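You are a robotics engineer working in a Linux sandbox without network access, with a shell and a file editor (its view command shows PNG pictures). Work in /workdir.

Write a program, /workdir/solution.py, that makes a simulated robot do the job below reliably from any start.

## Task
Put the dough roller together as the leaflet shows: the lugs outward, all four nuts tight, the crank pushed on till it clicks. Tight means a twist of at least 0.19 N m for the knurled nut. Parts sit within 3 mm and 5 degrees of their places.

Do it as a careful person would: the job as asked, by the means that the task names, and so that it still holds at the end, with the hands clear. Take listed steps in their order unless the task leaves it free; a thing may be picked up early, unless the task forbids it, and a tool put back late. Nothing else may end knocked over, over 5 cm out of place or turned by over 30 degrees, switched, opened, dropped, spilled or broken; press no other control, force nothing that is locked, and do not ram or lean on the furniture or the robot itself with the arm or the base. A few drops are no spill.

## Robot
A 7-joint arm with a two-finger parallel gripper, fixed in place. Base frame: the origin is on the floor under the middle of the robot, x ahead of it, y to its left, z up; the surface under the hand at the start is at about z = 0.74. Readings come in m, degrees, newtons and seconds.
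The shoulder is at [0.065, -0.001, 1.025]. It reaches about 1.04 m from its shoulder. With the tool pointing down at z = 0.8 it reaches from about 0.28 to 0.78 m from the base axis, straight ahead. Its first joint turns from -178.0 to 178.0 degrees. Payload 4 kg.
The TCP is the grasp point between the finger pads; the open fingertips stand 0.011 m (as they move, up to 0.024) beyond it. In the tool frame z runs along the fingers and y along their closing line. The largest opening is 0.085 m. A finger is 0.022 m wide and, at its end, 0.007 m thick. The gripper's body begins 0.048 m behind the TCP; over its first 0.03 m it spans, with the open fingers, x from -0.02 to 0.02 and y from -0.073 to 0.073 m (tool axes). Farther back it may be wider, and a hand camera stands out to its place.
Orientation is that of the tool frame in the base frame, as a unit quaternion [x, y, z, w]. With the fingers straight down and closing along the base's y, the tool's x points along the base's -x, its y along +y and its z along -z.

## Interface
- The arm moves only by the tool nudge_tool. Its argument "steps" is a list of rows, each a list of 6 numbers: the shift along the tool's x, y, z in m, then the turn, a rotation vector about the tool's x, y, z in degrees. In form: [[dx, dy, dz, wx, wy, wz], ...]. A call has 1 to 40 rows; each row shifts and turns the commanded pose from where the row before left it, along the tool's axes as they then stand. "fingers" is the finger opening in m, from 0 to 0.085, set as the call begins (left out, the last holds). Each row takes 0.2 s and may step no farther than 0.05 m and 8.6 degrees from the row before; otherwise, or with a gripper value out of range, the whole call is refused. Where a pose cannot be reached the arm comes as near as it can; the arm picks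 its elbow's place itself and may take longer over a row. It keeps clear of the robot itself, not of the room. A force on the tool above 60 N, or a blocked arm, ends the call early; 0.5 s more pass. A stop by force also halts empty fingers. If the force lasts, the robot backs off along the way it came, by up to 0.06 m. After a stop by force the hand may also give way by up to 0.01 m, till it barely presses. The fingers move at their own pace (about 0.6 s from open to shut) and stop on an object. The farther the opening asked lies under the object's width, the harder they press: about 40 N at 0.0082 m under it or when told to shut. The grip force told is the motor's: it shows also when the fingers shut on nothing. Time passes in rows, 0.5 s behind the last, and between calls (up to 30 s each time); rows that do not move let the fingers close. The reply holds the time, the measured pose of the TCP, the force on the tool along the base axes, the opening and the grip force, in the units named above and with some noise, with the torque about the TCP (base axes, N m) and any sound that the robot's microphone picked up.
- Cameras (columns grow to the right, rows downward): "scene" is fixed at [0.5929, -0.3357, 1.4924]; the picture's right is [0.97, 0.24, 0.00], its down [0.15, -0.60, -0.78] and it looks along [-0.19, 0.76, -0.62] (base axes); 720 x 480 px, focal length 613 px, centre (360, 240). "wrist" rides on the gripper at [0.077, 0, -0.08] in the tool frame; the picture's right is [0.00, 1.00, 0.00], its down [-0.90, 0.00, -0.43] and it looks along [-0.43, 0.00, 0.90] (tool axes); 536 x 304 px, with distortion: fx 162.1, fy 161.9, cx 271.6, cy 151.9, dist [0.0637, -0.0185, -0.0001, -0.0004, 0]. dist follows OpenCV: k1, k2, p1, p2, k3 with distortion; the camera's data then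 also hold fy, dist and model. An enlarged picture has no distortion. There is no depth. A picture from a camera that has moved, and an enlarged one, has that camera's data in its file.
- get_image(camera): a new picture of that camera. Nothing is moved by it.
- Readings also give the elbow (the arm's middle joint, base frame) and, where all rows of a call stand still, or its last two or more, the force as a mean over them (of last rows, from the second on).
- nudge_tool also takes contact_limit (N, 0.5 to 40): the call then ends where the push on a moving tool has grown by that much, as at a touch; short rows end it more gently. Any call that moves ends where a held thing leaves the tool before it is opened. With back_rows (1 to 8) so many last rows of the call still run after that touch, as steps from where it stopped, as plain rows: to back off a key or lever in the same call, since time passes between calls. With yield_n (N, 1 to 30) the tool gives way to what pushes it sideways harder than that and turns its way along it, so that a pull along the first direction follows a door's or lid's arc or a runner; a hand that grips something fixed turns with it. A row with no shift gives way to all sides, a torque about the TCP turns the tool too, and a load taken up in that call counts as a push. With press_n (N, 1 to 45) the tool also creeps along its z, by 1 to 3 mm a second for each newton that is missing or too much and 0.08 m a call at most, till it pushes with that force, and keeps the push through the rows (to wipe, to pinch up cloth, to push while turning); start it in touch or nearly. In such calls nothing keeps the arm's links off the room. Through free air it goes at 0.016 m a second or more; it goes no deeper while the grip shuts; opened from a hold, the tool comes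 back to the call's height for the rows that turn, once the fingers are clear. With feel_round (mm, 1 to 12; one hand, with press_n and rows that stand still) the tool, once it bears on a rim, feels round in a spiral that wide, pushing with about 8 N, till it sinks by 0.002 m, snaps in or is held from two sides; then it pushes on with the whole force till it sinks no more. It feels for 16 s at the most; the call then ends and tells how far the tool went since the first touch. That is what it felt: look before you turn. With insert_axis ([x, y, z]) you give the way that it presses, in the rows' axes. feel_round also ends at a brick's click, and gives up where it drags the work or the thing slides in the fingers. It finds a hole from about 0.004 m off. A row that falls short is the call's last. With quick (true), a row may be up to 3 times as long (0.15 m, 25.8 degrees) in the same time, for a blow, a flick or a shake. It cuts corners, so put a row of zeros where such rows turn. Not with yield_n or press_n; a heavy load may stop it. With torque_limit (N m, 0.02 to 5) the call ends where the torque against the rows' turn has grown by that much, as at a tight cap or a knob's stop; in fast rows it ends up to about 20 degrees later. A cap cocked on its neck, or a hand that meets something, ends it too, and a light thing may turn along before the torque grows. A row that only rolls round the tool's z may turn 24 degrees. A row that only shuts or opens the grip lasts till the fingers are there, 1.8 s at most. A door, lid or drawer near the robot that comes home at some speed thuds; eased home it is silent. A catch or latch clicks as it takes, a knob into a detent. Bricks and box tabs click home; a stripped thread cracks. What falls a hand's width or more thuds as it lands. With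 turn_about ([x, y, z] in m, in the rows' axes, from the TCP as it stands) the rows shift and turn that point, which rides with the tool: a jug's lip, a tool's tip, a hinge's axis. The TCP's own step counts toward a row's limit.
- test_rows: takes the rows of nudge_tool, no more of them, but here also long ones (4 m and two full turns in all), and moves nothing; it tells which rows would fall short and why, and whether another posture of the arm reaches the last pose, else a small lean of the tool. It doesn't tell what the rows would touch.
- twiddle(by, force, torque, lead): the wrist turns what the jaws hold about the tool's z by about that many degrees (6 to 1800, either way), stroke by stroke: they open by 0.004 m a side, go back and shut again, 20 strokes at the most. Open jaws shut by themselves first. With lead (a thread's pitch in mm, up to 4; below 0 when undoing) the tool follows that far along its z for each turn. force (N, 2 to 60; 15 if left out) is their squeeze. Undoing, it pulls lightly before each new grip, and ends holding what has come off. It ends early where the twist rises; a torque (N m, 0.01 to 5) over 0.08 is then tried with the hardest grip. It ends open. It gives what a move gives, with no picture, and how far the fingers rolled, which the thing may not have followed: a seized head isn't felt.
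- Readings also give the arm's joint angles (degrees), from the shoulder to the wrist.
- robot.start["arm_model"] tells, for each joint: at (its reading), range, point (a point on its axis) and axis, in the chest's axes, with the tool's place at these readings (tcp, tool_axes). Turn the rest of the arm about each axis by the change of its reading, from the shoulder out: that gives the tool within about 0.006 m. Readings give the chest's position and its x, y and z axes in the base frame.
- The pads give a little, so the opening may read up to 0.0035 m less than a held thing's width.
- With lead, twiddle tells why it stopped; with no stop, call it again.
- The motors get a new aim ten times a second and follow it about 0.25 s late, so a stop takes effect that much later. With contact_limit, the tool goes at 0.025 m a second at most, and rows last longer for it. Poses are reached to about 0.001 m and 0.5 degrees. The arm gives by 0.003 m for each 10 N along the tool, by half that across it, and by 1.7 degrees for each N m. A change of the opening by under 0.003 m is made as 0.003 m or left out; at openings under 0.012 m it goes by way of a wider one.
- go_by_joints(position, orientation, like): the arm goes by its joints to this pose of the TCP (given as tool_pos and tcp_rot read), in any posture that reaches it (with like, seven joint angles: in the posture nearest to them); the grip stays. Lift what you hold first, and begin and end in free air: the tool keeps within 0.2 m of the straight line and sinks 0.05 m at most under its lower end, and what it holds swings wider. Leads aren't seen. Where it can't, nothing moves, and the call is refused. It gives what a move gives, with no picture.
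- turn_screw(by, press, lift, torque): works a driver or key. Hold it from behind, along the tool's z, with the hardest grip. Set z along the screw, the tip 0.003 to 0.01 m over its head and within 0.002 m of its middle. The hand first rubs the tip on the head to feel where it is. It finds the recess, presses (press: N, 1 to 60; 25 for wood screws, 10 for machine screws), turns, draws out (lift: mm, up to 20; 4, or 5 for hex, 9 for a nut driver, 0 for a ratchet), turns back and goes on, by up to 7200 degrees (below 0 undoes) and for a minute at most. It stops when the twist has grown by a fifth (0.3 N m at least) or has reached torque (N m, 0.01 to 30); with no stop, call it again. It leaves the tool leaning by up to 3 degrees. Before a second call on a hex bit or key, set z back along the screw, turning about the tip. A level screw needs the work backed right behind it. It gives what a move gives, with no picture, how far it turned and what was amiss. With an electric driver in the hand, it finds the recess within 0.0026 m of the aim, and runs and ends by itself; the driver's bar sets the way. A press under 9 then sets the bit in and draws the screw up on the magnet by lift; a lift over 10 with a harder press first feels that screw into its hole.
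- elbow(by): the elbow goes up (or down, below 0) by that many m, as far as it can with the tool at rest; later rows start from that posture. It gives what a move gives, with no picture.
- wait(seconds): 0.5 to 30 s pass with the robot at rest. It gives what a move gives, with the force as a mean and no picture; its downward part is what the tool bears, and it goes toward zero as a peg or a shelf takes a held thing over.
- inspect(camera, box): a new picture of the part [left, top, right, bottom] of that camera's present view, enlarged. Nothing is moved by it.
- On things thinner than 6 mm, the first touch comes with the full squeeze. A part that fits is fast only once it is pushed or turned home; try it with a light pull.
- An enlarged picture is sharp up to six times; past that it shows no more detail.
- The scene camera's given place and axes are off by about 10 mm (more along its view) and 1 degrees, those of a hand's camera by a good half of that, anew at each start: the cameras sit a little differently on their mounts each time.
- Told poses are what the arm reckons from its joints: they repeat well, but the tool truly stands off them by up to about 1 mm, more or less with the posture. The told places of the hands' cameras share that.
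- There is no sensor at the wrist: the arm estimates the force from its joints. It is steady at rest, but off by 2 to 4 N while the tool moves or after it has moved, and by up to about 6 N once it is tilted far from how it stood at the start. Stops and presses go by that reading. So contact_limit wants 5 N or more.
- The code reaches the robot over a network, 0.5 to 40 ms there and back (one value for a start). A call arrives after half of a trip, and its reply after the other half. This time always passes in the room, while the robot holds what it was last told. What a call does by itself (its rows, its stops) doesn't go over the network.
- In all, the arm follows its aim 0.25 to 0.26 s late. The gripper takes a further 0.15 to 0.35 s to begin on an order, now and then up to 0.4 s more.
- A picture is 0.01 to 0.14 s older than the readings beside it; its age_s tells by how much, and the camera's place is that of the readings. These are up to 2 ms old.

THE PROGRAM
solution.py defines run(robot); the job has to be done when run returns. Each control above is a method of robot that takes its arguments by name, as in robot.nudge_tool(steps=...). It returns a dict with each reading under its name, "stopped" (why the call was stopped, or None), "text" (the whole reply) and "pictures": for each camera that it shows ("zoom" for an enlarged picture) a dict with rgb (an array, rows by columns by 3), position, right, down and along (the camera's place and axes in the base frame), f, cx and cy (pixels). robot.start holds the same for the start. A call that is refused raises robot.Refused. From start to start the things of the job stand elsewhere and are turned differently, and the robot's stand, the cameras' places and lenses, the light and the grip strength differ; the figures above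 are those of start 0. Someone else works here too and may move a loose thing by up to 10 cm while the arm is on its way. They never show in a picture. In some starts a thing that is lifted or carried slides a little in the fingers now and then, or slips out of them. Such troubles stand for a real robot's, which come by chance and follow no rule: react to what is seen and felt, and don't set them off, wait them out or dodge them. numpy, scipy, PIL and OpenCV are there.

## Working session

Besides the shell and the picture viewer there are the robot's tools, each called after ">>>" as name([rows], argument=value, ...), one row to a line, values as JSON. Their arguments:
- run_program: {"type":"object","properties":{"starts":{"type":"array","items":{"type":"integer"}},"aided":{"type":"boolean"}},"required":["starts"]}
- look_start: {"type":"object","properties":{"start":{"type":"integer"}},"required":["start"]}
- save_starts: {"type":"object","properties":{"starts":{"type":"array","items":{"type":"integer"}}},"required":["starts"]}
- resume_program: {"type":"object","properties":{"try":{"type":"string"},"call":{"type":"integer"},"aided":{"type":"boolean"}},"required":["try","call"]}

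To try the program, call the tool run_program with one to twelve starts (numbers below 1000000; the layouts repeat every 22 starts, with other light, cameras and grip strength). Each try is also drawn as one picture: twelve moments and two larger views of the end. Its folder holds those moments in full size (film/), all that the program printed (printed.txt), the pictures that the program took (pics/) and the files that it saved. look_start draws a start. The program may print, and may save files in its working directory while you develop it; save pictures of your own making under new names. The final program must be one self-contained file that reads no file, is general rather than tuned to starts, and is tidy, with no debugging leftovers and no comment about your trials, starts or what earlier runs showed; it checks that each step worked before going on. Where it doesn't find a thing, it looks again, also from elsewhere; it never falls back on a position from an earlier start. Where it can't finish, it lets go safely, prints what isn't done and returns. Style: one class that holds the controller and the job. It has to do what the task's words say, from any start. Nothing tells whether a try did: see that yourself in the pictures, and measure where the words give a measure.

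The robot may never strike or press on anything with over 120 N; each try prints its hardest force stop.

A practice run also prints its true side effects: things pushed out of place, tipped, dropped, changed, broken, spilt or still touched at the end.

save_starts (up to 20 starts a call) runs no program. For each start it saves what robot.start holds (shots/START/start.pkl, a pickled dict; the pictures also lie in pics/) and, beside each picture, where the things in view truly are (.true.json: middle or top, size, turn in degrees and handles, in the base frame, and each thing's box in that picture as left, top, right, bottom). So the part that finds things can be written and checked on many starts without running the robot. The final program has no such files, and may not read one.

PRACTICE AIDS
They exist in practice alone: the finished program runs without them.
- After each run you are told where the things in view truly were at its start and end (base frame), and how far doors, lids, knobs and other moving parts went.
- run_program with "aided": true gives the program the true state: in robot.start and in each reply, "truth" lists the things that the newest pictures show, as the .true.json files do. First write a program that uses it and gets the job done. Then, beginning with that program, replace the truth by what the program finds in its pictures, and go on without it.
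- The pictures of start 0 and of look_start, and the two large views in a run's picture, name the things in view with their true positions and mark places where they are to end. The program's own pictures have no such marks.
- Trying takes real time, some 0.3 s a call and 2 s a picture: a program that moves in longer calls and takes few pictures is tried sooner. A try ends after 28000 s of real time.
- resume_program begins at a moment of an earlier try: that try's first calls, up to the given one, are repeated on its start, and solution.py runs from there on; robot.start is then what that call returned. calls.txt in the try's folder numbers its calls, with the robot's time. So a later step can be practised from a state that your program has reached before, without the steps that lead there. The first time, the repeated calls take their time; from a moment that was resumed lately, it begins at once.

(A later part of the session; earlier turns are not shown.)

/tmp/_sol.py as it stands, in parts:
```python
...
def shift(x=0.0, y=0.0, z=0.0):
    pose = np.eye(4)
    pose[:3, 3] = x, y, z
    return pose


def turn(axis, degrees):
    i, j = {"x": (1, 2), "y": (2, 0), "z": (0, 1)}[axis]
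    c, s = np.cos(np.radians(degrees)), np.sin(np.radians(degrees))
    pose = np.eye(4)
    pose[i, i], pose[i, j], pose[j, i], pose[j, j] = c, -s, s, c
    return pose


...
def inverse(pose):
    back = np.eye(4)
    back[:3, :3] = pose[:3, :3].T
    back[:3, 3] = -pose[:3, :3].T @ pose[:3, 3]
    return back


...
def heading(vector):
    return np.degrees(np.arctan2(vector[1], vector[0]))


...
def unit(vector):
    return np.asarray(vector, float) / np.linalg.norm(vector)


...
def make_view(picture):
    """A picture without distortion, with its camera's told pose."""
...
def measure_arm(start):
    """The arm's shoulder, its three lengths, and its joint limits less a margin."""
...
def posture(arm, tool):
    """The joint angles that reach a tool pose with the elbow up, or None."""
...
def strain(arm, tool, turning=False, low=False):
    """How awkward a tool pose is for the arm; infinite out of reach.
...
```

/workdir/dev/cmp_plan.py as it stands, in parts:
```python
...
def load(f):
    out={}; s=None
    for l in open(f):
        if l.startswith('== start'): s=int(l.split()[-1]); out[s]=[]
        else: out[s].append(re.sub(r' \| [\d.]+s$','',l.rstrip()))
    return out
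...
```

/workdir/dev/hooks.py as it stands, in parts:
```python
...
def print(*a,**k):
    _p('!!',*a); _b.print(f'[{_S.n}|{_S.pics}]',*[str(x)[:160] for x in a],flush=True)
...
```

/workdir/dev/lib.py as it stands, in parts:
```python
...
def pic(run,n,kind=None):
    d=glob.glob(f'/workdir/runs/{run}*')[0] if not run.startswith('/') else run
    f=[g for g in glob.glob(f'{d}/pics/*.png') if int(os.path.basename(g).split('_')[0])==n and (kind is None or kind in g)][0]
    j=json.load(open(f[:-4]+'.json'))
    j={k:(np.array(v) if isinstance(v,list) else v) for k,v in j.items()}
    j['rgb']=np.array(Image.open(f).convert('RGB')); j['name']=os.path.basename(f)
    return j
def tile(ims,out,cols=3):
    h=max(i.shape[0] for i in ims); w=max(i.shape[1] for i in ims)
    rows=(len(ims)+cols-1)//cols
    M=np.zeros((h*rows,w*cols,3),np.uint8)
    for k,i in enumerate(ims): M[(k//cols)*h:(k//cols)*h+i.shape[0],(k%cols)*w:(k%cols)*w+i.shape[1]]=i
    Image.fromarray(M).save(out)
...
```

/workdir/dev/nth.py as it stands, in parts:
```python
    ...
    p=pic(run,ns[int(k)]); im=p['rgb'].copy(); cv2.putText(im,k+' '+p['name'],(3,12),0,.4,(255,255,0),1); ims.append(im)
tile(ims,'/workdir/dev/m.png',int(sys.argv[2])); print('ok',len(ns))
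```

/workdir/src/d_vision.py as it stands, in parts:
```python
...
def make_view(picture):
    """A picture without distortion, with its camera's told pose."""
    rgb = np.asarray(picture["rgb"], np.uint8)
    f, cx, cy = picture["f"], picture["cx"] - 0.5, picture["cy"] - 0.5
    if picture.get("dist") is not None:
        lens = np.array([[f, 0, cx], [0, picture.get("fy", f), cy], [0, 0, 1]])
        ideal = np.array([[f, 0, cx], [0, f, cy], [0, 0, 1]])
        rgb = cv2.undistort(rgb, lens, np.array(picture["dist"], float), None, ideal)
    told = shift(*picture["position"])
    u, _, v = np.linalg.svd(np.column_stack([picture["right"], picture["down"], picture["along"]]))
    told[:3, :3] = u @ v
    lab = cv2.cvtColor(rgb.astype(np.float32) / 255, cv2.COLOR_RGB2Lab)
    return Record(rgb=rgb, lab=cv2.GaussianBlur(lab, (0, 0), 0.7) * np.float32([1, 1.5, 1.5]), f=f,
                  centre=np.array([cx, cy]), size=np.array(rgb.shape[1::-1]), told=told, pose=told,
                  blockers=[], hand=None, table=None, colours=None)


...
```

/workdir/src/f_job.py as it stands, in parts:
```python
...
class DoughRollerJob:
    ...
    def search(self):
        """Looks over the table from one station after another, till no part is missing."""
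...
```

```bash
cd /workdir && grep -h "twiddle" runs/03[0-2]_*/log.txt | grep -o "j \[.*" | python3 -c "
import sys,re,collections
C=collections.Counter()
for l in sys.stdin:
    j=eval(l[2:l.index(']')+1]); st=re.search(r'strokes: (\d+)',l); stop=l.split('stopped:')[1].strip()[:50] if 'stopped:' in l else ''
    C[(int(abs(j[2])//20*20),int(st[1]) if st else -1,stop)]+=1
for k in sorted(C): print(k,C[k])
"
```

```text
(0, 2, '') 12
(0, 2, 'the grip shut on nothing') 1
(0, 2, 'the twist at the wrist rose to the torque asked fo') 89
(0, 3, '') 173
(0, 3, 'the twist at the wrist rose to the torque asked fo') 1
(0, 4, '') 176
(0, 4, 'it turns too hard, or the strokes slip, at about 0') 1
(0, 4, 'the twist at the wrist rose to the torque asked fo') 16
(0, 5, 'it turns too hard, or the strokes slip, at about 0') 3
(0, 5, 'the twist at the wrist rose to the torque asked fo') 24
(0, 6, 'the twist at the wrist rose to the torque asked fo') 6
(20, 2, '') 14
(20, 2, 'the twist at the wrist rose to the torque asked fo') 99
(20, 3, '') 170
(20, 3, 'the twist at the wrist rose to the torque asked fo') 1
(20, 4, '') 225
(20, 4, 'the twist at the wrist rose to the torque asked fo') 12
(20, 5, 'it turns too hard, or the strokes slip, at about 0') 4
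(20, 5, 'the twist at the wrist rose to the torque asked fo') 15
(20, 6, 'the twist at the wrist rose to the torque asked fo') 6
(40, 2, '') 10
(40, 2, 'the twist at the wrist rose to the torque asked fo') 19
(40, 3, '') 22
(40, 4, '') 46
(40, 4, 'the twist at the wrist rose to the torque asked fo') 1
(40, 5, '') 1
(60, 2, '') 1
(60, 2, 'the twist at the wrist rose to the torque asked fo') 2
(60, 3, '') 9
(60, 4, 'the twist at the wrist rose to the torque asked fo') 1
(60, 8, 'the grip shut on nothing') 3
(80, 3, '') 3
(80, 7, '') 1
```

```bash
cd /workdir && ls runs/033_start3002/pics | grep png | tail -75 | tr '\n' ' '; echo; wc -l runs/033_start3002/calls.txt; grep -n "inspect\|get_image" runs/033_start3002/calls.txt | tail -75 | cut -d: -f2 | tr '\n' ';'
```

```text
184_wrist.png 185_zoom.png 188_zoom.png 194_zoom.png 205_zoom.png 210_zoom.png 214_zoom.png 219_wrist.png 220_zoom.png 223_zoom.png 229_zoom.png 240_zoom.png 242_zoom.png 252_zoom.png 256_wrist.png 259_zoom.png 265_zoom.png 279_zoom.png 285_zoom.png 290_wrist.png 291_zoom.png 294_zoom.png 299_zoom.png 306_zoom.png 312_zoom.png 316_zoom.png 321_wrist.png 324_zoom.png 329_zoom.png 336_zoom.png 342_zoom.png 346_wrist.png 349_zoom.png 355_zoom.png 366_wrist.png 369_zoom.png 374_zoom.png 382_zoom.png 389_zoom.png 394_wrist.png 397_zoom.png 402_zoom.png 407_zoom.png 413_zoom.png 418_wrist.png 419_zoom.png 422_zoom.png 427_zoom.png 435_wrist.png 439_wrist.png 444_wrist.png 448_wrist.png 452_wrist.png 456_wrist.png 460_wrist.png 465_wrist.png 470_wrist.png 474_wrist.png 478_wrist.png 482_wrist.png 486_wrist.png 490_wrist.png 494_wrist.png 498_wrist.png 504_wrist.png 508_wrist.png 512_wrist.png 516_wrist.png 520_wrist.png 524_wrist.png 529_wrist.png 533_wrist.png 537_wrist.png 542_wrist.png 546_wrist.png 
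496 runs/033_start3002/calls.txt
155 239.8 s get_image;156 240.0 s inspect;159 244.7 s inspect;164 251.7 s inspect;174 272.2 s inspect;178 281.9 s inspect;182 286.4 s inspect;186 300.6 s get_image;187 300.7 s inspect;190 305.7 s inspect;195 312.2 s inspect;205 328.9 s inspect;207 330.0 s inspect;216 347.4 s inspect;220 357.1 s get_image;223 361.9 s inspect;228 368.8 s inspect;241 390.4 s inspect;247 400.8 s inspect;251 412.5 s get_image;252 412.6 s inspect;255 417.6 s inspect;260 424.5 s inspect;266 437.8 s inspect;272 448.7 s inspect;276 452.6 s inspect;280 459.3 s get_image;283 465.2 s inspect;288 471.2 s inspect;294 483.8 s inspect;300 492.1 s inspect;304 500.6 s get_image;307 506.1 s inspect;312 513.2 s inspect;322 553.8 s get_image;325 559.3 s inspect;330 565.6 s inspect;337 579.6 s inspect;344 590.6 s inspect;348 603.6 s get_image;351 608.8 s inspect;356 615.0 s inspect;361 624.7 s inspect;367 633.4 s inspect;371 641.8 s get_image;372 641.9 s inspect;375 648.1 s inspect;380 654.5 s inspect;388 666.3 s get_image;392 669.9 s get_image;396 676.1 s get_image;400 679.9 s get_image;404 686.0 s get_image;408 690.3 s get_image;412 697.0 s get_image;417 704.2 s get_image;421 710.5 s get_image;425 718.4 s get_image;429 721.8 s get_image;433 726.9 s get_image;437 732.3 s get_image;441 738.1 s get_image;445 742.7 s get_image;449 746.9 s get_image;454 753.5 s get_image;458 759.7 s get_image;462 772.8 s get_image;466 776.2 s get_image;470 781.3 s get_image;474 786.8 s get_image;478 792.0 s get_image;482 797.3 s get_image;486 801.7 s get_image;491 808.4 s get_image;495 815.2 s get_image;
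```

View /workdir/runs/033_start3002/film.png

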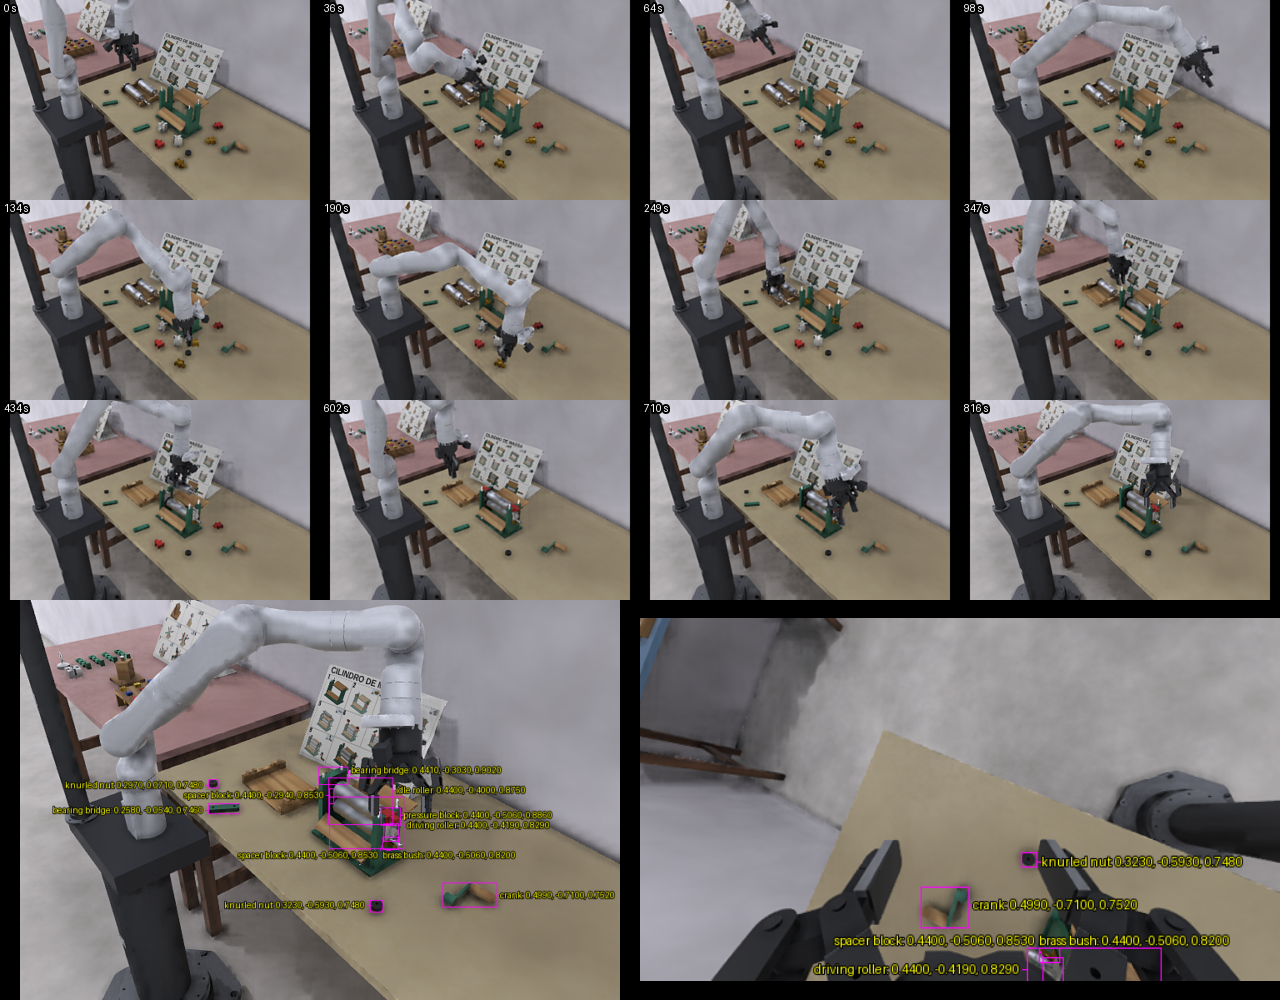

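```bash
cd /workdir && ls shots | tr '\n' ' '; python3 - <<'E'
import sys; sys.path.insert(0,'dev')
from lib import *
ns=[422,427,435,439,444,448,452,456,460,470,474,508]
ims=[]
for n in ns:
    p=pic('033_start3002',n); im=p['rgb'].copy(); cv2.putText(im,str(n)+' '+p['name'],(3,12),0,.4,(255,255,0),1); ims.append(im); print(n,p['position'],p['along'])
tile(ims,'/workdir/dev/m.png',4)
E
cat src/d_vision.py | sed -n 1,376p
```

```text
0 1 10 1000 1001 1003 1005 11 12 13 14 15 16 17 18 19 2 20 21 3 4 5 6 7 8 9 422 [ 0.3642 -0.0819  0.8764] [-0.6076  0.2328 -0.7594]
427 [ 0.3511 -0.0745  0.8643] [-0.6103  0.2271 -0.7589]
435 [ 0.37   -0.1143  1.1447] [-0.2399  0.0917 -0.9665]
439 [ 0.41   -0.1006  1.1585] [ 6.e-04 -3.e-03 -1.e+00]
444 [ 0.4105 -0.6801  1.159 ] [-0.0022 -0.0014 -1.    ]
448 [ 0.6591 -0.5215  1.1594] [ 0.0083 -0.0036 -1.    ]
452 [ 0.2706 -0.4014  1.1586] [-0.002   0.0029 -1.    ]
456 [ 0.6089 -0.2611  1.1588] [ 0.0023 -0.0061 -1.    ]
460 [ 0.5734 -0.6751  1.1447] [ 0.1562 -0.2126 -0.9645]
470 [ 0.2702 -0.7604  1.1604] [ 1.e-04 -6.e-03 -1.e+00]
474 [ 0.3703 -0.1157  1.1443] [-0.2429  0.0953 -0.9653]
508 [ 0.2414 -0.6547  1.1449] [ 0.0662 -0.256  -0.9644]


# ---------------------------------------------------------------- pictures

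def make_view(picture):
    """A picture without distortion, with its camera's told pose."""
    rgb = np.asarray(picture["rgb"], np.uint8)
    f, cx, cy = picture["f"], picture["cx"] - 0.5, picture["cy"] - 0.5
    if picture.get("dist") is not None:
        lens = np.array([[f, 0, cx], [0, picture.get("fy", f), cy], [0, 0, 1]])
        ideal = np.array([[f, 0, cx], [0, f, cy], [0, 0, 1]])
        rgb = cv2.undistort(rgb, lens, np.array(picture["dist"], float), None, ideal)
    told = shift(*picture["position"])
    u, _, v = np.linalg.svd(np.column_stack([picture["right"], picture["down"], picture["along"]]))
    told[:3, :3] = u @ v
    lab = cv2.cvtColor(rgb.astype(np.float32) / 255, cv2.COLOR_RGB2Lab)
    return Record(rgb=rgb, lab=cv2.GaussianBlur(lab, (0, 0), 0.7) * np.float32([1, 1.5, 1.5]), f=f,
                  centre=np.array([cx, cy]), size=np.array(rgb.shape[1::-1]), told=told, pose=told,
                  blockers=[], hand=None, table=None, colours=None)


def ramp(values, low, high):
    return np.clip((values - low) / (high - low), 0, 1)


def paint(view, table=None):
    """Gives each pixel its share of each of COLOURS, judged against the table's colour."""
    logs = np.log(cv2.GaussianBlur(view.rgb.astype(np.float32), (0, 0), 0.8) + 8)
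    tone = np.dstack([logs[..., 0] - logs[..., 1], logs[..., 2] - logs[..., 1], logs[..., 1]])
    expected, slack = ((0.09, -0.23), 0.13) if table is None else (table[:2], 0.05)
    tan = (np.abs(tone[..., :2] - expected) < slack).all(2)
    if tan.mean() > 0.08:
        table = np.median(tone[tan], axis=0)
    view.table = np.array([0.09, -0.23, 4.9]) if table is None else table
    warm, blue, light = np.moveaxis(tone - view.table.astype(np.float32), 2, 0)
    green = ramp(-warm, 0.17, 0.35)
    red = ramp(warm, 0.35, 0.6) * ramp(blue, -0.3, -0.1)
    plain = (1 - green) * (1 - red)
    brass = ramp(-blue - 0.8 * warm, 0.15, 0.35) * plain
    grey = ramp(blue, 0.05, 0.12) * plain
    wood = ramp(warm, 0.06, 0.13) * ramp(-blue, 0.03, 0.12) * plain * (1 - brass)
    view.colours = np.dstack([green, red, brass, grey * ramp(light, -0.8, -0.5),
                              grey * ramp(-light, 0.3, 0.55), wood])
    view.bare = (np.abs(warm) < 0.07) & (np.abs(blue) < 0.08)
    return view


def project(view, points):
    """Pixels of points given in the camera's frame."""
    return view.centre + view.f * points[..., :2] / np.maximum(points[..., 2:], 0.005)


def cast(view, pixels, height):
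    """Where the rays through these pixels meet the level plane at that height."""
    pixels = np.asarray(pixels, float)
    rays = np.concatenate([(pixels - view.centre) / view.f, np.ones(pixels.shape[:-1] + (1,))], -1)
    rays = rays @ view.pose[:3, :3].T
    return view.pose[:3, 3] + rays * (height - view.pose[2, 3]) / np.minimum(rays[..., 2:], -1e-3)


def visible_edges(shape, pose, view, most=400, border=3, blocked=True):
    """The shape's edge points that show in the view, with their pixels and edge normals."""
    relative = inverse(view.pose) @ pose
    eye = inverse(relative)[:3, 3]
    sight = eye - shape.points
    sight /= np.linalg.norm(sight, axis=1, keepdims=True)
    left, right = (shape.left * sight).sum(1), (shape.right * sight).sum(1)
    outline = (left > 0) != (right > 0)
    seen = carry(relative, shape.points)
    pixels = project(view, seen)
    along = project(view, seen + shape.tangents @ relative[:3, :3].T * 1e-4) - pixels
    length = np.linalg.norm(along, axis=1) * 1e4
    keep = outline | (shape.sharp & (np.minimum(left, right) > 0.12))
    keep &= (seen[:, 2] > 0.02) & (pixels > border).all(1) & (pixels < view.size - 1 - border).all(1)
    keep &= length * seen[:, 2] > 0.25 * view.f
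    index = np.flatnonzero(keep)
    if len(index):
        run = np.cumsum(length[index] * shape.lengths[index])
        index = index[np.unique((run / max(2.0, run[-1] / (1.5 * most))).astype(int), return_index=True)[1]]
        index = index[~hidden(shape, shape.points[index], eye)]
    camera = view.pose[:3, 3]
    ray = carry(pose, shape.middle) - camera
    for other, place in view.blockers if blocked else ():
        aside = carry(place, other.middle) - camera
        aside -= ray * np.clip(aside @ ray / (ray @ ray), 0, 1)
        if len(index) and np.linalg.norm(aside) < shape.radius + other.radius:
            back = inverse(place)
            index = index[~hidden(other, carry(back @ pose, shape.points[index]), carry(back, camera))]
    normals = along[index, ::-1] * (1, -1) * 1e4 / length[index, None]
    outward = (shape.left[index] + shape.right[index]) @ relative[:3, :3].T
    normals[((project(view, seen[index] + outward * 1e-4) - pixels[index]) * normals).sum(1) < 0] *= -1
    return Record(points=shape.points[index], pixels=pixels[index], normals=normals,
                  outline=outline[index], scale=view.f / seen[index, 2], index=index)


def sample(image, pixels):
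    return cv2.remap(image, pixels.astype(np.float32), None, cv2.INTER_LINEAR, borderMode=cv2.BORDER_REPLICATE)


def edge_peaks(view, edges, reach, count=3):
    """The strongest colour steps along each edge normal: offsets in pixels, and strengths."""
    steps = np.arange(-reach - 2, reach + 3)
    line = edges.pixels[:, None] + steps[None, :, None] * edges.normals[:, None]
    side = (edges.normals[:, ::-1] * (1.2, -1.2))[:, None]
    colours = sum(sample(view.lab, line + k * side) for k in (-1, 0, 1)) / 3
    slope = np.linalg.norm(colours[:, 2:] - colours[:, :-2], axis=2)
    before, at, after = slope[:, :-2], slope[:, 1:-1], slope[:, 2:]
    peaks = np.where((at >= before) & (at > after), at, 0.0)
    offsets = steps[2:-2] + 0.5 * (before - after) / np.minimum(before - 2 * at + after, -1e-6)
    best = np.argsort(-peaks, axis=1)[:, :count]
    return np.take_along_axis(offsets, best, 1), np.take_along_axis(peaks, best, 1)


def fit_edges(shape, views, place, spread, reaches, start=None, most=400):
    """Finds the numbers x for which the shape's edges meet those of the pictures.

    place(x, view) gives the poses of the shape and of the camera; spread is how far each number is
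    expected to lie from zero; reaches are the search widths of the rounds. Also gives the share of
    the edge points that found an edge, and the count of edge points.
    """
    spread = np.asarray(spread, float)
    x = np.zeros(len(spread)) if start is None else np.array(start, float)

    def across(numbers, view, edges):
        pose, camera = place(numbers, view)
        pixels = project(view, carry(inverse(camera) @ pose, edges.points))
        return ((pixels - edges.pixels) * edges.normals).sum(1)

    share, total = 0.0, 0
    for reach in reaches:
        matches = []
        for view in views:
            pose, view.pose = place(x, view)
            edges = visible_edges(shape, pose, view, most)
            if len(edges.points) >= 6:
                pixels = int(np.clip(np.ceil(reach * np.median(edges.scale)), 2, 45))
                matches.append((view, edges, pixels, *edge_peaks(view, edges, pixels)))
        if not matches:
            return x, 0.0, 0
        slopes = [np.column_stack([across(x + step, view, edges) for step in np.diag(spread * 1e-3)]) * 1e3
                  for view, edges, *_ in matches]
        move = np.zeros(len(x))
        for narrowing in (0.7, 0.5, 0.35, 0.25):
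            normal, pull, met = np.eye(len(x)), -(x / spread + move), []
            for (view, edges, pixels, offsets, strengths), slope in zip(matches, slopes):
                misses = offsets - (slope @ move)[:, None]
                trust = strengths ** 2 / (strengths ** 2 + 36)
                weights = trust / (1 + (misses / max(0.7, pixels * narrowing)) ** 2) ** 2
                pick = np.arange(len(misses)), (weights * np.sqrt(strengths)).argmax(1)
                weight = weights[pick] * np.where(edges.outline, 1.0, 0.5)
                normal += slope.T @ (slope * weight[:, None])
                pull += slope.T @ (weight * misses[pick])
                near = np.abs(misses) < np.maximum(1.2, 0.35 * MM * edges.scale)[:, None]
                met.append((trust * near).max(1))
            move += np.linalg.solve(normal, pull)
        x = x + move * spread
        met = np.concatenate(met)
        share, total = met.mean(), len(met)
    for view in views:
        view.pose = place(x, view)[1]
    return x, share, total


def edge_match(shape, pose, view):
    """How well the shape's edges show in the picture, whatever its colours (0 to 1)."""
    _, share, count = fit_edges(shape, [view], lambda x, view: (pose, view.pose), [1.0], [0.6 * MM])
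    return share * count / (count + 10)


def colour_match(shape, pose, view):
    """How well the shape's outline has its own colour inside and another outside (0 to 1)."""
    edges = visible_edges(shape, pose, view, 200)
    if edges.outline.sum() < 6:
        return 0.0
    step = (np.maximum(1.5, shape.inset * edges.scale)[:, None] * edges.normals)[edges.outline]
    own = shape.colours[edges.index][edges.outline]
    inside, outside = (view.colours[(*np.clip(edges.pixels[edges.outline] + way * step, 0, view.size - 1)
                                     .round().astype(int).T[::-1], own)] for way in (-1, 1))
    return float(np.mean(inside * (1 - 0.7 * outside)))


def slide_templates(shape, view, poses, radius, grain):
    """Slides the shape, in each of these poses, over the picture; gives (score, pose) best first."""
    depth = carry(inverse(view.pose) @ poses[0], shape.middle)[2]
    if depth < 0.03:
        return []
    zoom = min(1.0, depth / view.f / grain)
    lab = cv2.resize(view.lab, None, fx=zoom, fy=zoom, interpolation=cv2.INTER_AREA)
    colours = [cv2.resize(layer, lab.shape[1::-1], interpolation=cv2.INTER_AREA) for layer in cv2.split(view.colours)]
    dx, dy = (cv2.Sobel(lab, cv2.CV_32F, *order, scale=0.25) for order in ((1, 0), (0, 1)))
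    maps = []
    for angle in np.arange(8) * np.pi / 8:
        along = np.linalg.norm(dx * np.cos(angle) + dy * np.sin(angle), axis=2)
        beside = np.linalg.norm(dy * np.cos(angle) - dx * np.sin(angle), axis=2)
        step = np.maximum(along - beside, 0)
        maps.append(cv2.GaussianBlur(step / (step + 8), (0, 0), 0.8))
    reach = int(np.ceil(radius * view.f * zoom / depth))
    maps = np.pad(np.array(maps + colours).astype(np.float32),
                  ((0, 0), (reach + 4,) * 2, (reach + 4,) * 2))
    windows = np.lib.stride_tricks.sliding_window_view(maps, (2 * reach + 1,) * 2, axis=(1, 2))

    def total(layers, pixels):
        columns, rows = (pixels + 4).round().astype(int).T
        return windows[layers, rows, columns].sum(0)

    found = []
    for pose in poses:
        edges = visible_edges(shape, pose, view, 90)
        rim_points = edges.outline
        if rim_points.sum() < 10:
            continue
        pixels = (edges.pixels + 0.5) * zoom - 0.5
        ways = np.round(np.arctan2(edges.normals[:, 1], edges.normals[:, 0]) * 8 / np.pi).astype(int) % 8
        own, step = 8 + shape.colours[edges.index][rim_points], 1.5 * edges.normals[rim_points]
        score = total(ways, pixels) / (len(ways) + 10) + 0.6 * (
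            total(own, pixels[rim_points] - step) - 0.7 * total(own, pixels[rim_points] + step)) / (len(own) + 10)
        row, column = np.unravel_index(score.argmax(), score.shape)
        middle = carry(pose, shape.middle)
        pixel = project(view, carry(inverse(view.pose), middle)) + (np.array([column, row]) - reach) / zoom
        found.append((score.max(), shift(*cast(view, pixel, middle[2]) - middle) @ pose))
    return sorted(found, key=lambda entry: -entry[0])


def fit_lying(shape, pose, views, reaches, askew=False):
    """Fits a shape that lies level, or else askew; gives its pose and a mark from 0 to 1."""
    middle = shift(*carry(pose, shape.middle))
    lift, tip = (0.004, 0.08) if askew else (0.0005, 1e-5)

    def place(x, view):
        return middle @ twist(x) @ inverse(middle) @ pose, view.pose

    x, share, count = fit_edges(shape, views, place, [0.005, 0.005, lift, tip, tip, 0.1], reaches)
    pose = place(x, views[0])[0]
    colour = np.mean([colour_match(shape, pose, view) for view in views])
    return pose, float(np.sqrt(share * colour) * count / (count + 10))


def look_alike(kind):
    """The turn, end for end or upside down, after which a part looks much the same."""
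    return turn("z", 180) if kind in ROLLERS else shift(z=2 * shape_of(kind).middle[2]) @ turn("x", 180)


def right_way_round(kind, pose, views, askew=False):
    """The pose, or its look-alike if that fits the pictures clearly better; a part with like sides, face up."""
    if kind in ("spacer", "bridge"):
        return pose if pose[2, 2] >= 0 else pose @ look_alike(kind)
    if kind in ("nut", "crank"):
        return pose
    (_, mark), (other, other_mark) = (fit_lying(shape_of(kind), guess, views, np.array([3, 2, 1, 0.6]) * MM, askew)
                                      for guess in (pose, pose @ look_alike(kind)))
    return other if other_mark > mark + 0.05 else pose


def best_depth(shape, pose, views):
    """Moves a pose along the first picture's line of sight till the shape has its colours in the others."""
    ray = unit(carry(pose, shape.middle) - views[0].pose[:3, 3])
    steps = np.arange(-0.04, 0.041, 0.002)
    points = carry(pose, shape.points) + steps[:, None, None] * ray
    scores = -abs(steps)
    for view in views[1:]:
        pixels = project(view, carry(inverse(view.pose), points))
        columns, rows = np.clip(pixels, 0, view.size - 1).round().astype(int).T
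        scores += view.colours[rows, columns, shape.colours[:, None]].mean(0)
    return shift(*ray * steps[np.convolve(scores, np.ones(3), "same").argmax()]) @ pose


def locate(shape, views, poses, radius, grain=0.001, tries=3, askew=False):
    """Fits of a lying shape within radius of these poses, as (pose, mark), the best first."""
    fits, tried = [(poses[0], 0.0)], []
    reaches = np.array([4, 3, 2, 1.5, 1, 0.7] if askew else [3, 2, 1, 0.7]) * grain
    apart = 8 * grain + 0.4 * askew * shape.radius
    for _, pose in slide_templates(shape, views[0], poses, radius, grain):
        if all(gap(pose, other)[1] > 20 or gap(pose, other)[0] > apart for other in tried):
            tried.append(pose)
            guess = best_depth(shape, pose, views) if askew and views[1:] else pose
            fits.append(fit_lying(shape, guess, views, reaches, askew))
            if len(tried) == tries:
                break
    return sorted(fits, key=lambda fit: -fit[1])


def in_sight(shape, pose, view):
    """The share of a shape's edges that is neither hidden nor out of the picture."""
    return len(visible_edges(shape, pose, view, 10000).index) / max(
        1, len(visible_edges(shape, pose, view, 10000, -10000, blocked=False).index))


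def evidence(shape, pose, view, mark):
    """Weighs a fit's mark by the length of the edges that show, so that shapes can be compared."""
    edges = visible_edges(shape, pose, view, 10000)
    return (mark - 0.3) * np.maximum(shape.lengths[edges.index], 2 / edges.scale).sum()


def around(point, radius):
    return point + radius * np.vstack([np.eye(3), -np.eye(3)])


def colour_at(view, points, colours, but=None):
    """The share of these colours at these points; None if the picture has no clear sight of them all."""
    seen = carry(inverse(view.pose), points)
    pixels = project(view, seen)
    if seen[:, 2].min() < 0.05 or (np.abs(pixels / view.size - 0.5) > 0.48).any():
        return None
    for other, place in view.blockers:
        back = inverse(place)
        if place is not but and hidden(other, carry(back, points), carry(back, view.pose[:3, 3])).any():
            return None
    columns, rows = pixels.round().astype(int).T
    return sum(view.colours[rows, columns, COLOURS.index(colour)].mean() for colour in colours)


def is_missing(shape, pose, view):
    """Whether the picture has a clear sight of a part's place, and lacks the part's colour there."""
    corners = carry(pose, shape.corners[0])
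    middle = corners.mean(0)
    share = colour_at(view, middle + (corners - middle) * 0.5, shape.tints[:1], pose)
    return share is not None and share < 0.12 and np.linalg.norm(middle - view.pose[:3, 3]) < 0.6


def roller_kind(pose, view):
    """Tells the rollers apart by the long shaft end; None if its place is out of sight."""
    points = np.array([(x, y, 0) for x in range(116, 146, 3) for y in (-2, 0, 2)]) * MM
    share = colour_at(view, carry(pose, points), ("pale", "black"))
    return None if share is None else "driving roller" if share > 0.4 else "idle roller"


def cover(view, shape, pose, tints=COLOURS):
    """The pixels that a shape's solids of these colours cover, and a rim round them."""
    mask = np.zeros(view.size[::-1], np.uint8)
    for corners, tint in zip(shape.corners, shape.tints):
        seen = carry(inverse(view.pose) @ pose, corners)
        if tint in tints and (seen[:, 2] > 0.005).any():
            pixels = np.clip(project(view, seen), -1e4, 1e4).round().astype(np.int32)
            cv2.fillConvexPoly(mask, cv2.convexHull(pixels), 1)
    return cv2.dilate(mask, np.ones((5, 5), np.uint8)) > 0


def unexplained(view, colour):
    """The pixels of a colour that the known things do not account for."""
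    mask = view.colours[..., COLOURS.index(colour)] > 0.5
    for shape, pose in view.blockers:
        mask &= ~cover(view, shape, pose, set(COLOURS) - {"green", "wood"} | {colour})
    return mask


def blobs(view, colour, height, whole=True, bare=0.1):
    """Unexplained patches of a colour, as (middle at that height, area), the largest first.

    whole leaves out those that run into the hand or out of the picture; bare is the least share of
    the table's colour round a patch.
    """
    mask = unexplained(view, colour)
    mask = cv2.morphologyEx(mask.astype(np.uint8), cv2.MORPH_CLOSE, np.ones((3, 3), np.uint8))
    _, labels, stats, centres = cv2.connectedComponentsWithStats(mask)
    edge = np.pad(np.zeros(view.size[::-1] - 4, bool), 2, constant_values=True)
    if view.hand:
        edge |= cv2.dilate(cover(view, *view.hand).astype(np.uint8), np.ones((5, 5), np.uint8)) > 0
    cut = set(labels[edge]) if whole else ()
    found = []
    for label, ((left, top, wide, high, area), centre) in enumerate(zip(stats, centres)):
        if label and label not in cut and area >= 8:
            middle = cast(view, centre, height)
            ray = np.linalg.norm(middle - view.pose[:3, 3])
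            ground = view.bare[max(0, top - 20):top + high + 20, max(0, left - 20):left + wide + 20]
            if ray < 2.5 and ground.mean() >= bare:
                found.append((middle, area * carry(inverse(view.pose), middle)[2] ** 3 / ray / view.f ** 2))
    return sorted(found, key=lambda entry: -entry[1])


def triangulate(ray, colour, views):
    """Of the points along a line of sight, the first at which other pictures show a patch of that colour too."""
    scores = np.linspace(0.2, 0, len(ray))
    for view in views:
        patches = cv2.GaussianBlur(unexplained(view, colour).astype(np.float32), (0, 0), 3)
        scores += sample(patches, project(view, carry(inverse(view.pose), ray))[None])[0]
    return ray[scores.argmax()]
```

View /workdir/dev/m.png

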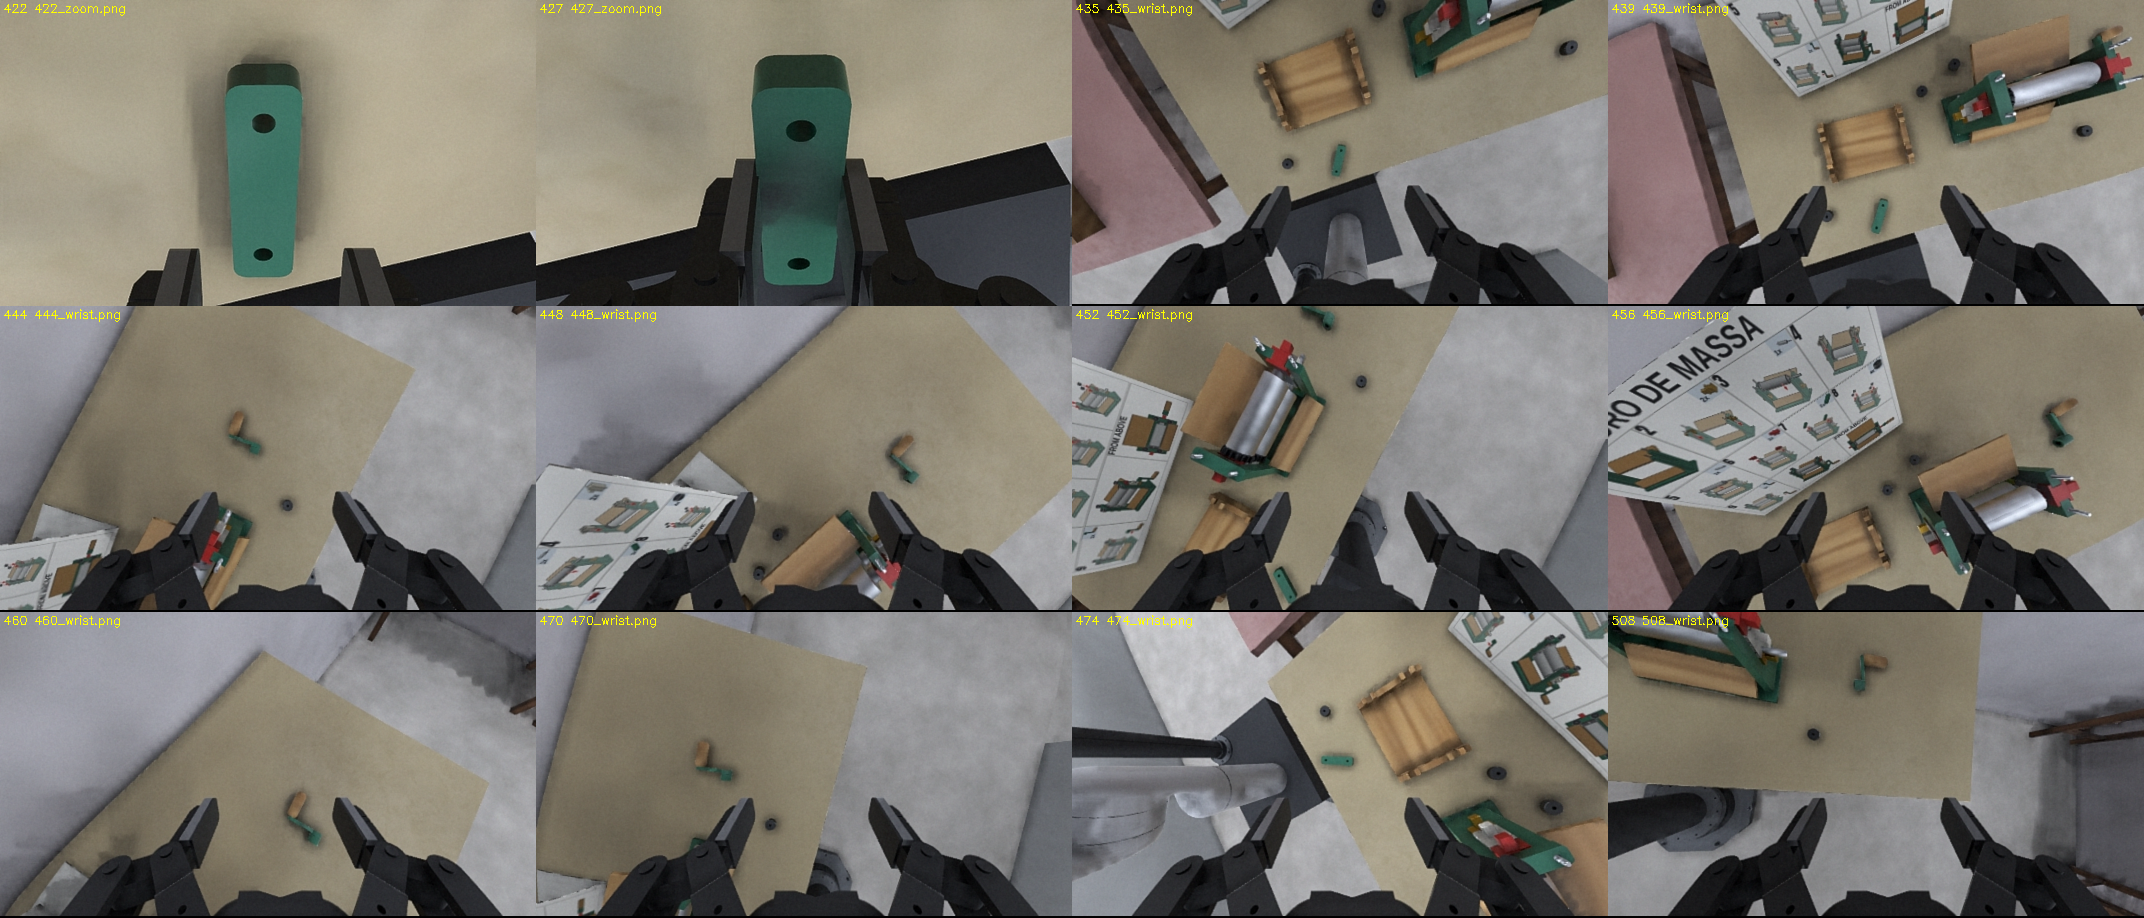

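>>> save_starts(starts=[3000,3002,3009,3010])

```text
shots/3000: start.pkl, pics/000_scene.true.json, pics/000_wrist.true.json
shots/3002: start.pkl, pics/000_scene.true.json, pics/000_wrist.true.json
shots/3009: start.pkl, pics/000_scene.true.json, pics/000_wrist.true.json
shots/3010: start.pkl, pics/000_scene.true.json, pics/000_wrist.true.json
```

```bash
cd /workdir && cat > dev/t_view.py <<'E'
import sys,pickle; sys.path.insert(0,'/workdir/dev')
from replay import *
st=pickle.load(open('/workdir/shots/3002/start.pkl','rb'))
arm=measure_arm(st)
tool=shift(*st['tool_pos']); tool[:3,:3]=Rotation.from_quat(st['tcp_rot']).as_matrix()
cam=inverse(tool)@make_view(st['pictures']['wrist']).told
def face(point,distance,slope,bearing,spin):
    outward = heading(point - arm.shoulder)
    along = -(turn("z", outward + bearing) @ turn("y", slope))[:3, 2]
    right = unit(np.cross(along, turn("z", outward + spin)[:3, 0]))
    camera = shift(*point - distance * along)
    camera[:3, :3] = np.column_stack([right, np.cross(along, right), along])
    return camera @ inverse(cam)
p=np.array([0.258,-0.054,0.75])
for bearing in (90,270,180,150,210,0,45,315):
  for slope in (0,15,20,30,35,45):
    t=face(p,0.38,slope,bearing,0); j=posture(arm,t)
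    print(bearing,slope,round(t[2,3]-0.74,2),round(np.linalg.norm(t[:2,3]-arm.shoulder[:2]),2),round(strain(arm,t)),j is not None and np.round(j))
print(st['arm_model']['range'])
E
python3 dev/t_view.py; python3 - <<'E'
import glob,json,os
for f in sorted(glob.glob('/workdir/runs/033_start3000/pics/*.json'),key=lambda f:int(os.path.basename(f).split('_')[0]))[55:130]:
    j=json.load(open(f)); print(os.path.basename(f)[:-5],[round(x,2) for x in j['position']],[round(x,2) for x in j['along']],end=' | ')
E
```

```text
194_zoom [0.46, 0.21, 0.9] [0.08, 0.72, -0.69] | 205_zoom [0.44, 0.19, 0.94] [0.08, 0.72, -0.69] | 210_wrist [0.47, 0.12, 1.16] [0.26, -0.08, -0.96] | 211_zoom [0.47, 0.12, 1.16] [0.26, -0.08, -0.96] | 214_zoom [0.47, 0.12, 0.93] [0.25, -0.07, -0.96] | 219_zoom [0.46, 0.12, 0.92] [0.26, -0.08, -0.96] | 228_wrist [0.4, 0.13, 1.16] [0.0, -0.01, -1.0] | 233_wrist [0.22, 0.5, 1.16] [0.0, 0.0, -1.0] | 270_wrist [-0.13, 0.79, 1.11] [0.34, 0.03, -0.94] | 271_zoom [-0.13, 0.79, 1.11] [0.34, 0.03, -0.94] | 276_wrist [0.19, 0.81, 1.08] [-0.5, -0.04, -0.86] | 277_zoom [0.19, 0.81, 1.08] [-0.5, -0.04, -0.86] | 283_wrist [-0.0, 0.8, 1.13] [-0.0, -0.01, -1.0] | 284_zoom [-0.0, 0.8, 1.13] [-0.0, -0.01, -1.0] | 289_wrist [0.11, 0.82, 1.12] [0.02, 0.26, -0.97] | 290_zoom [0.11, 0.82, 1.12] [0.02, 0.26, -0.97] | 295_wrist [0.63, 0.09, 1.16] [0.0, 0.0, -1.0] | 300_wrist [0.69, 0.38, 1.16] [-0.0, 0.0, -1.0] | 304_wrist [0.53, 0.6, 1.12] [0.16, 0.2, -0.97] | 305_zoom [0.53, 0.6, 1.12] [0.16, 0.2, -0.97] | 310_wrist [0.42, 0.25, 1.15] [-0.22, -0.15, -0.96] | 315_wrist [0.48, 0.53, 1.16] [-0.0, -0.0, -1.0] | 319_wrist [0.85, 0.19, 1.16] [0.01, -0.0, -1.0] | 323_wrist [0.04, 0.5, 1.16] [-0.0, -0.0, -1.0] | 372_wrist [-0.2, 0.73, 1.11] [0.34, 0.06, -0.94] | 373_zoom [-0.2, 0.73, 1.11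] [0.34, 0.06, -0.94] | 379_wrist [0.12, 0.78, 1.08] [-0.49, -0.08, -0.87] | 380_zoom [0.12, 0.78, 1.08] [-0.49, -0.08, -0.87] | 385_wrist [-0.07, 0.75, 1.14] [0.0, 0.0, -1.0] | 386_zoom [-0.07, 0.75, 1.14] [0.0, 0.0, -1.0] | 391_wrist [0.05, 0.76, 1.12] [-0.0, 0.25, -0.97] | 392_zoom [0.05, 0.76, 1.12] [-0.0, 0.25, -0.97] | 415_wrist [-0.06, 0.64, 1.09] [0.28, 0.5, -0.82] | 416_zoom [-0.06, 0.64, 1.09] [0.28, 0.5, -0.82] | 421_wrist [0.16, 0.64, 1.1] [-0.29, 0.5, -0.82] | 422_zoom [0.16, 0.64, 1.1] [-0.29, 0.5, -0.82] | 428_wrist [0.58, -0.06, 1.16] [-0.0, -0.0, -1.0] | 432_wrist [0.4, 0.13, 1.16] [0.0, 0.0, -1.0] | 436_wrist [0.22, 0.5, 1.16] [0.01, -0.0, -1.0] | 453_wrist [-0.31, 0.6, 1.08] [0.48, 0.14, -0.86] | 454_zoom [-0.31, 0.6, 1.08] [0.48, 0.14, -0.86] | 459_wrist [0.06, 0.71, 1.08] [-0.48, -0.13, -0.86] | 460_zoom [0.06, 0.71, 1.08] [-0.48, -0.14, -0.86] | 477_wrist [-0.12, 0.66, 1.13] [-0.0, 0.0, -1.0] | 478_zoom [-0.12, 0.66, 1.13] [-0.0, 0.0, -1.0] | 520_wrist [-0.13, 0.79, 1.11] [0.34, 0.03, -0.94] | 521_zoom [-0.13, 0.79, 1.11] [0.34, 0.03, -0.94] | 527_wrist [0.19, 0.81, 1.08] [-0.5, -0.05, -0.87] | 528_zoom [0.19, 0.81, 1.08] [-0.5, -0.05, -0.87] | 533_wrist [-0.0, 0.8, 1.13] [0.0, 0.0, -1.0] | 534_zoom [-0.0, 0.8, 1.13] [0.01, 0.0, -1.0] | 539_wrist [0.12, 0.83, 1.12] [0.01, 0.26, -0.97] | 540_zoom [0.12, 0.83, 1.12] [0.01, 0.26, -0.97] | 546_wrist [0.63, 0.09, 1.16] [-0.0, 0.0, -1.0] | 550_wrist [0.6, 0.32, 1.15] [0.22, 0.14, -0.97] | 554_wrist [0.54, 0.58, 1.12] [0.16, 0.2, -0.97] | 555_zoom [0.54, 0.58, 1.12] [0.16, 0.2, -0.97] | 560_wrist [0.33, 0.19, 1.16] [-0.0, -0.0, -1.0] | 564_wrist [0.47, 0.53, 1.16] [0.0, -0.0, -1.0] | 569_wrist [0.74, 0.17, 1.15] [0.25, 0.06, -0.97] | 573_wrist [0.04, 0.5, 1.16] [0.0, -0.01, -1.0] | 624_wrist [0.21, 0.36, 1.08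] [-0.5, -0.05, -0.87] | 625_zoom [0.21, 0.36, 1.08] [-0.5, -0.05, -0.87] | 665_wrist [-0.2, 0.72, 1.11] [0.34, 0.06, -0.94] | 666_zoom [-0.2, 0.72, 1.11] [0.34, 0.05, -0.94] | 671_wrist [0.12, 0.78, 1.08] [-0.5, -0.08, -0.86] | 672_zoom [0.12, 0.78, 1.08] [-0.5, -0.08, -0.86] | 678_wrist [-0.07, 0.74, 1.14] [0.0, 0.0, -1.0] | 679_zoom [-0.07, 0.74, 1.14] [0.0, 0.0, -1.0] | 684_wrist [0.07, 0.79, 1.12] [0.01, 0.26, -0.97] | 685_zoom [0.07, 0.79, 1.12] [0.01, 0.26, -0.97] | 707_wrist [-0.07, 0.6, 1.08] [0.36, 0.61, -0.71] | 708_zoom [-0.07, 0.6, 1.08] [0.36, 0.61, -0.71] | 714_wrist [0.17, 0.65, 1.11] [-0.28, 0.5, -0.82] | 715_zoom [0.17, 0.65, 1.11] [-0.28, 0.5, -0.82] | Traceback (most recent call last):
  File "/workdir/dev/t_view.py", line 18, in <module>
    print(bearing,slope,round(t[2,3]-0.74,2),round(np.linalg.norm(t[:2,3]-arm.shoulder[:2]),2),round(strain(arm,t)),j is not None and np.round(j))
                                                                                               ~~~~~^^^^^^^^^^^^^^^
OverflowError: cannot convert float infinity to integer
```

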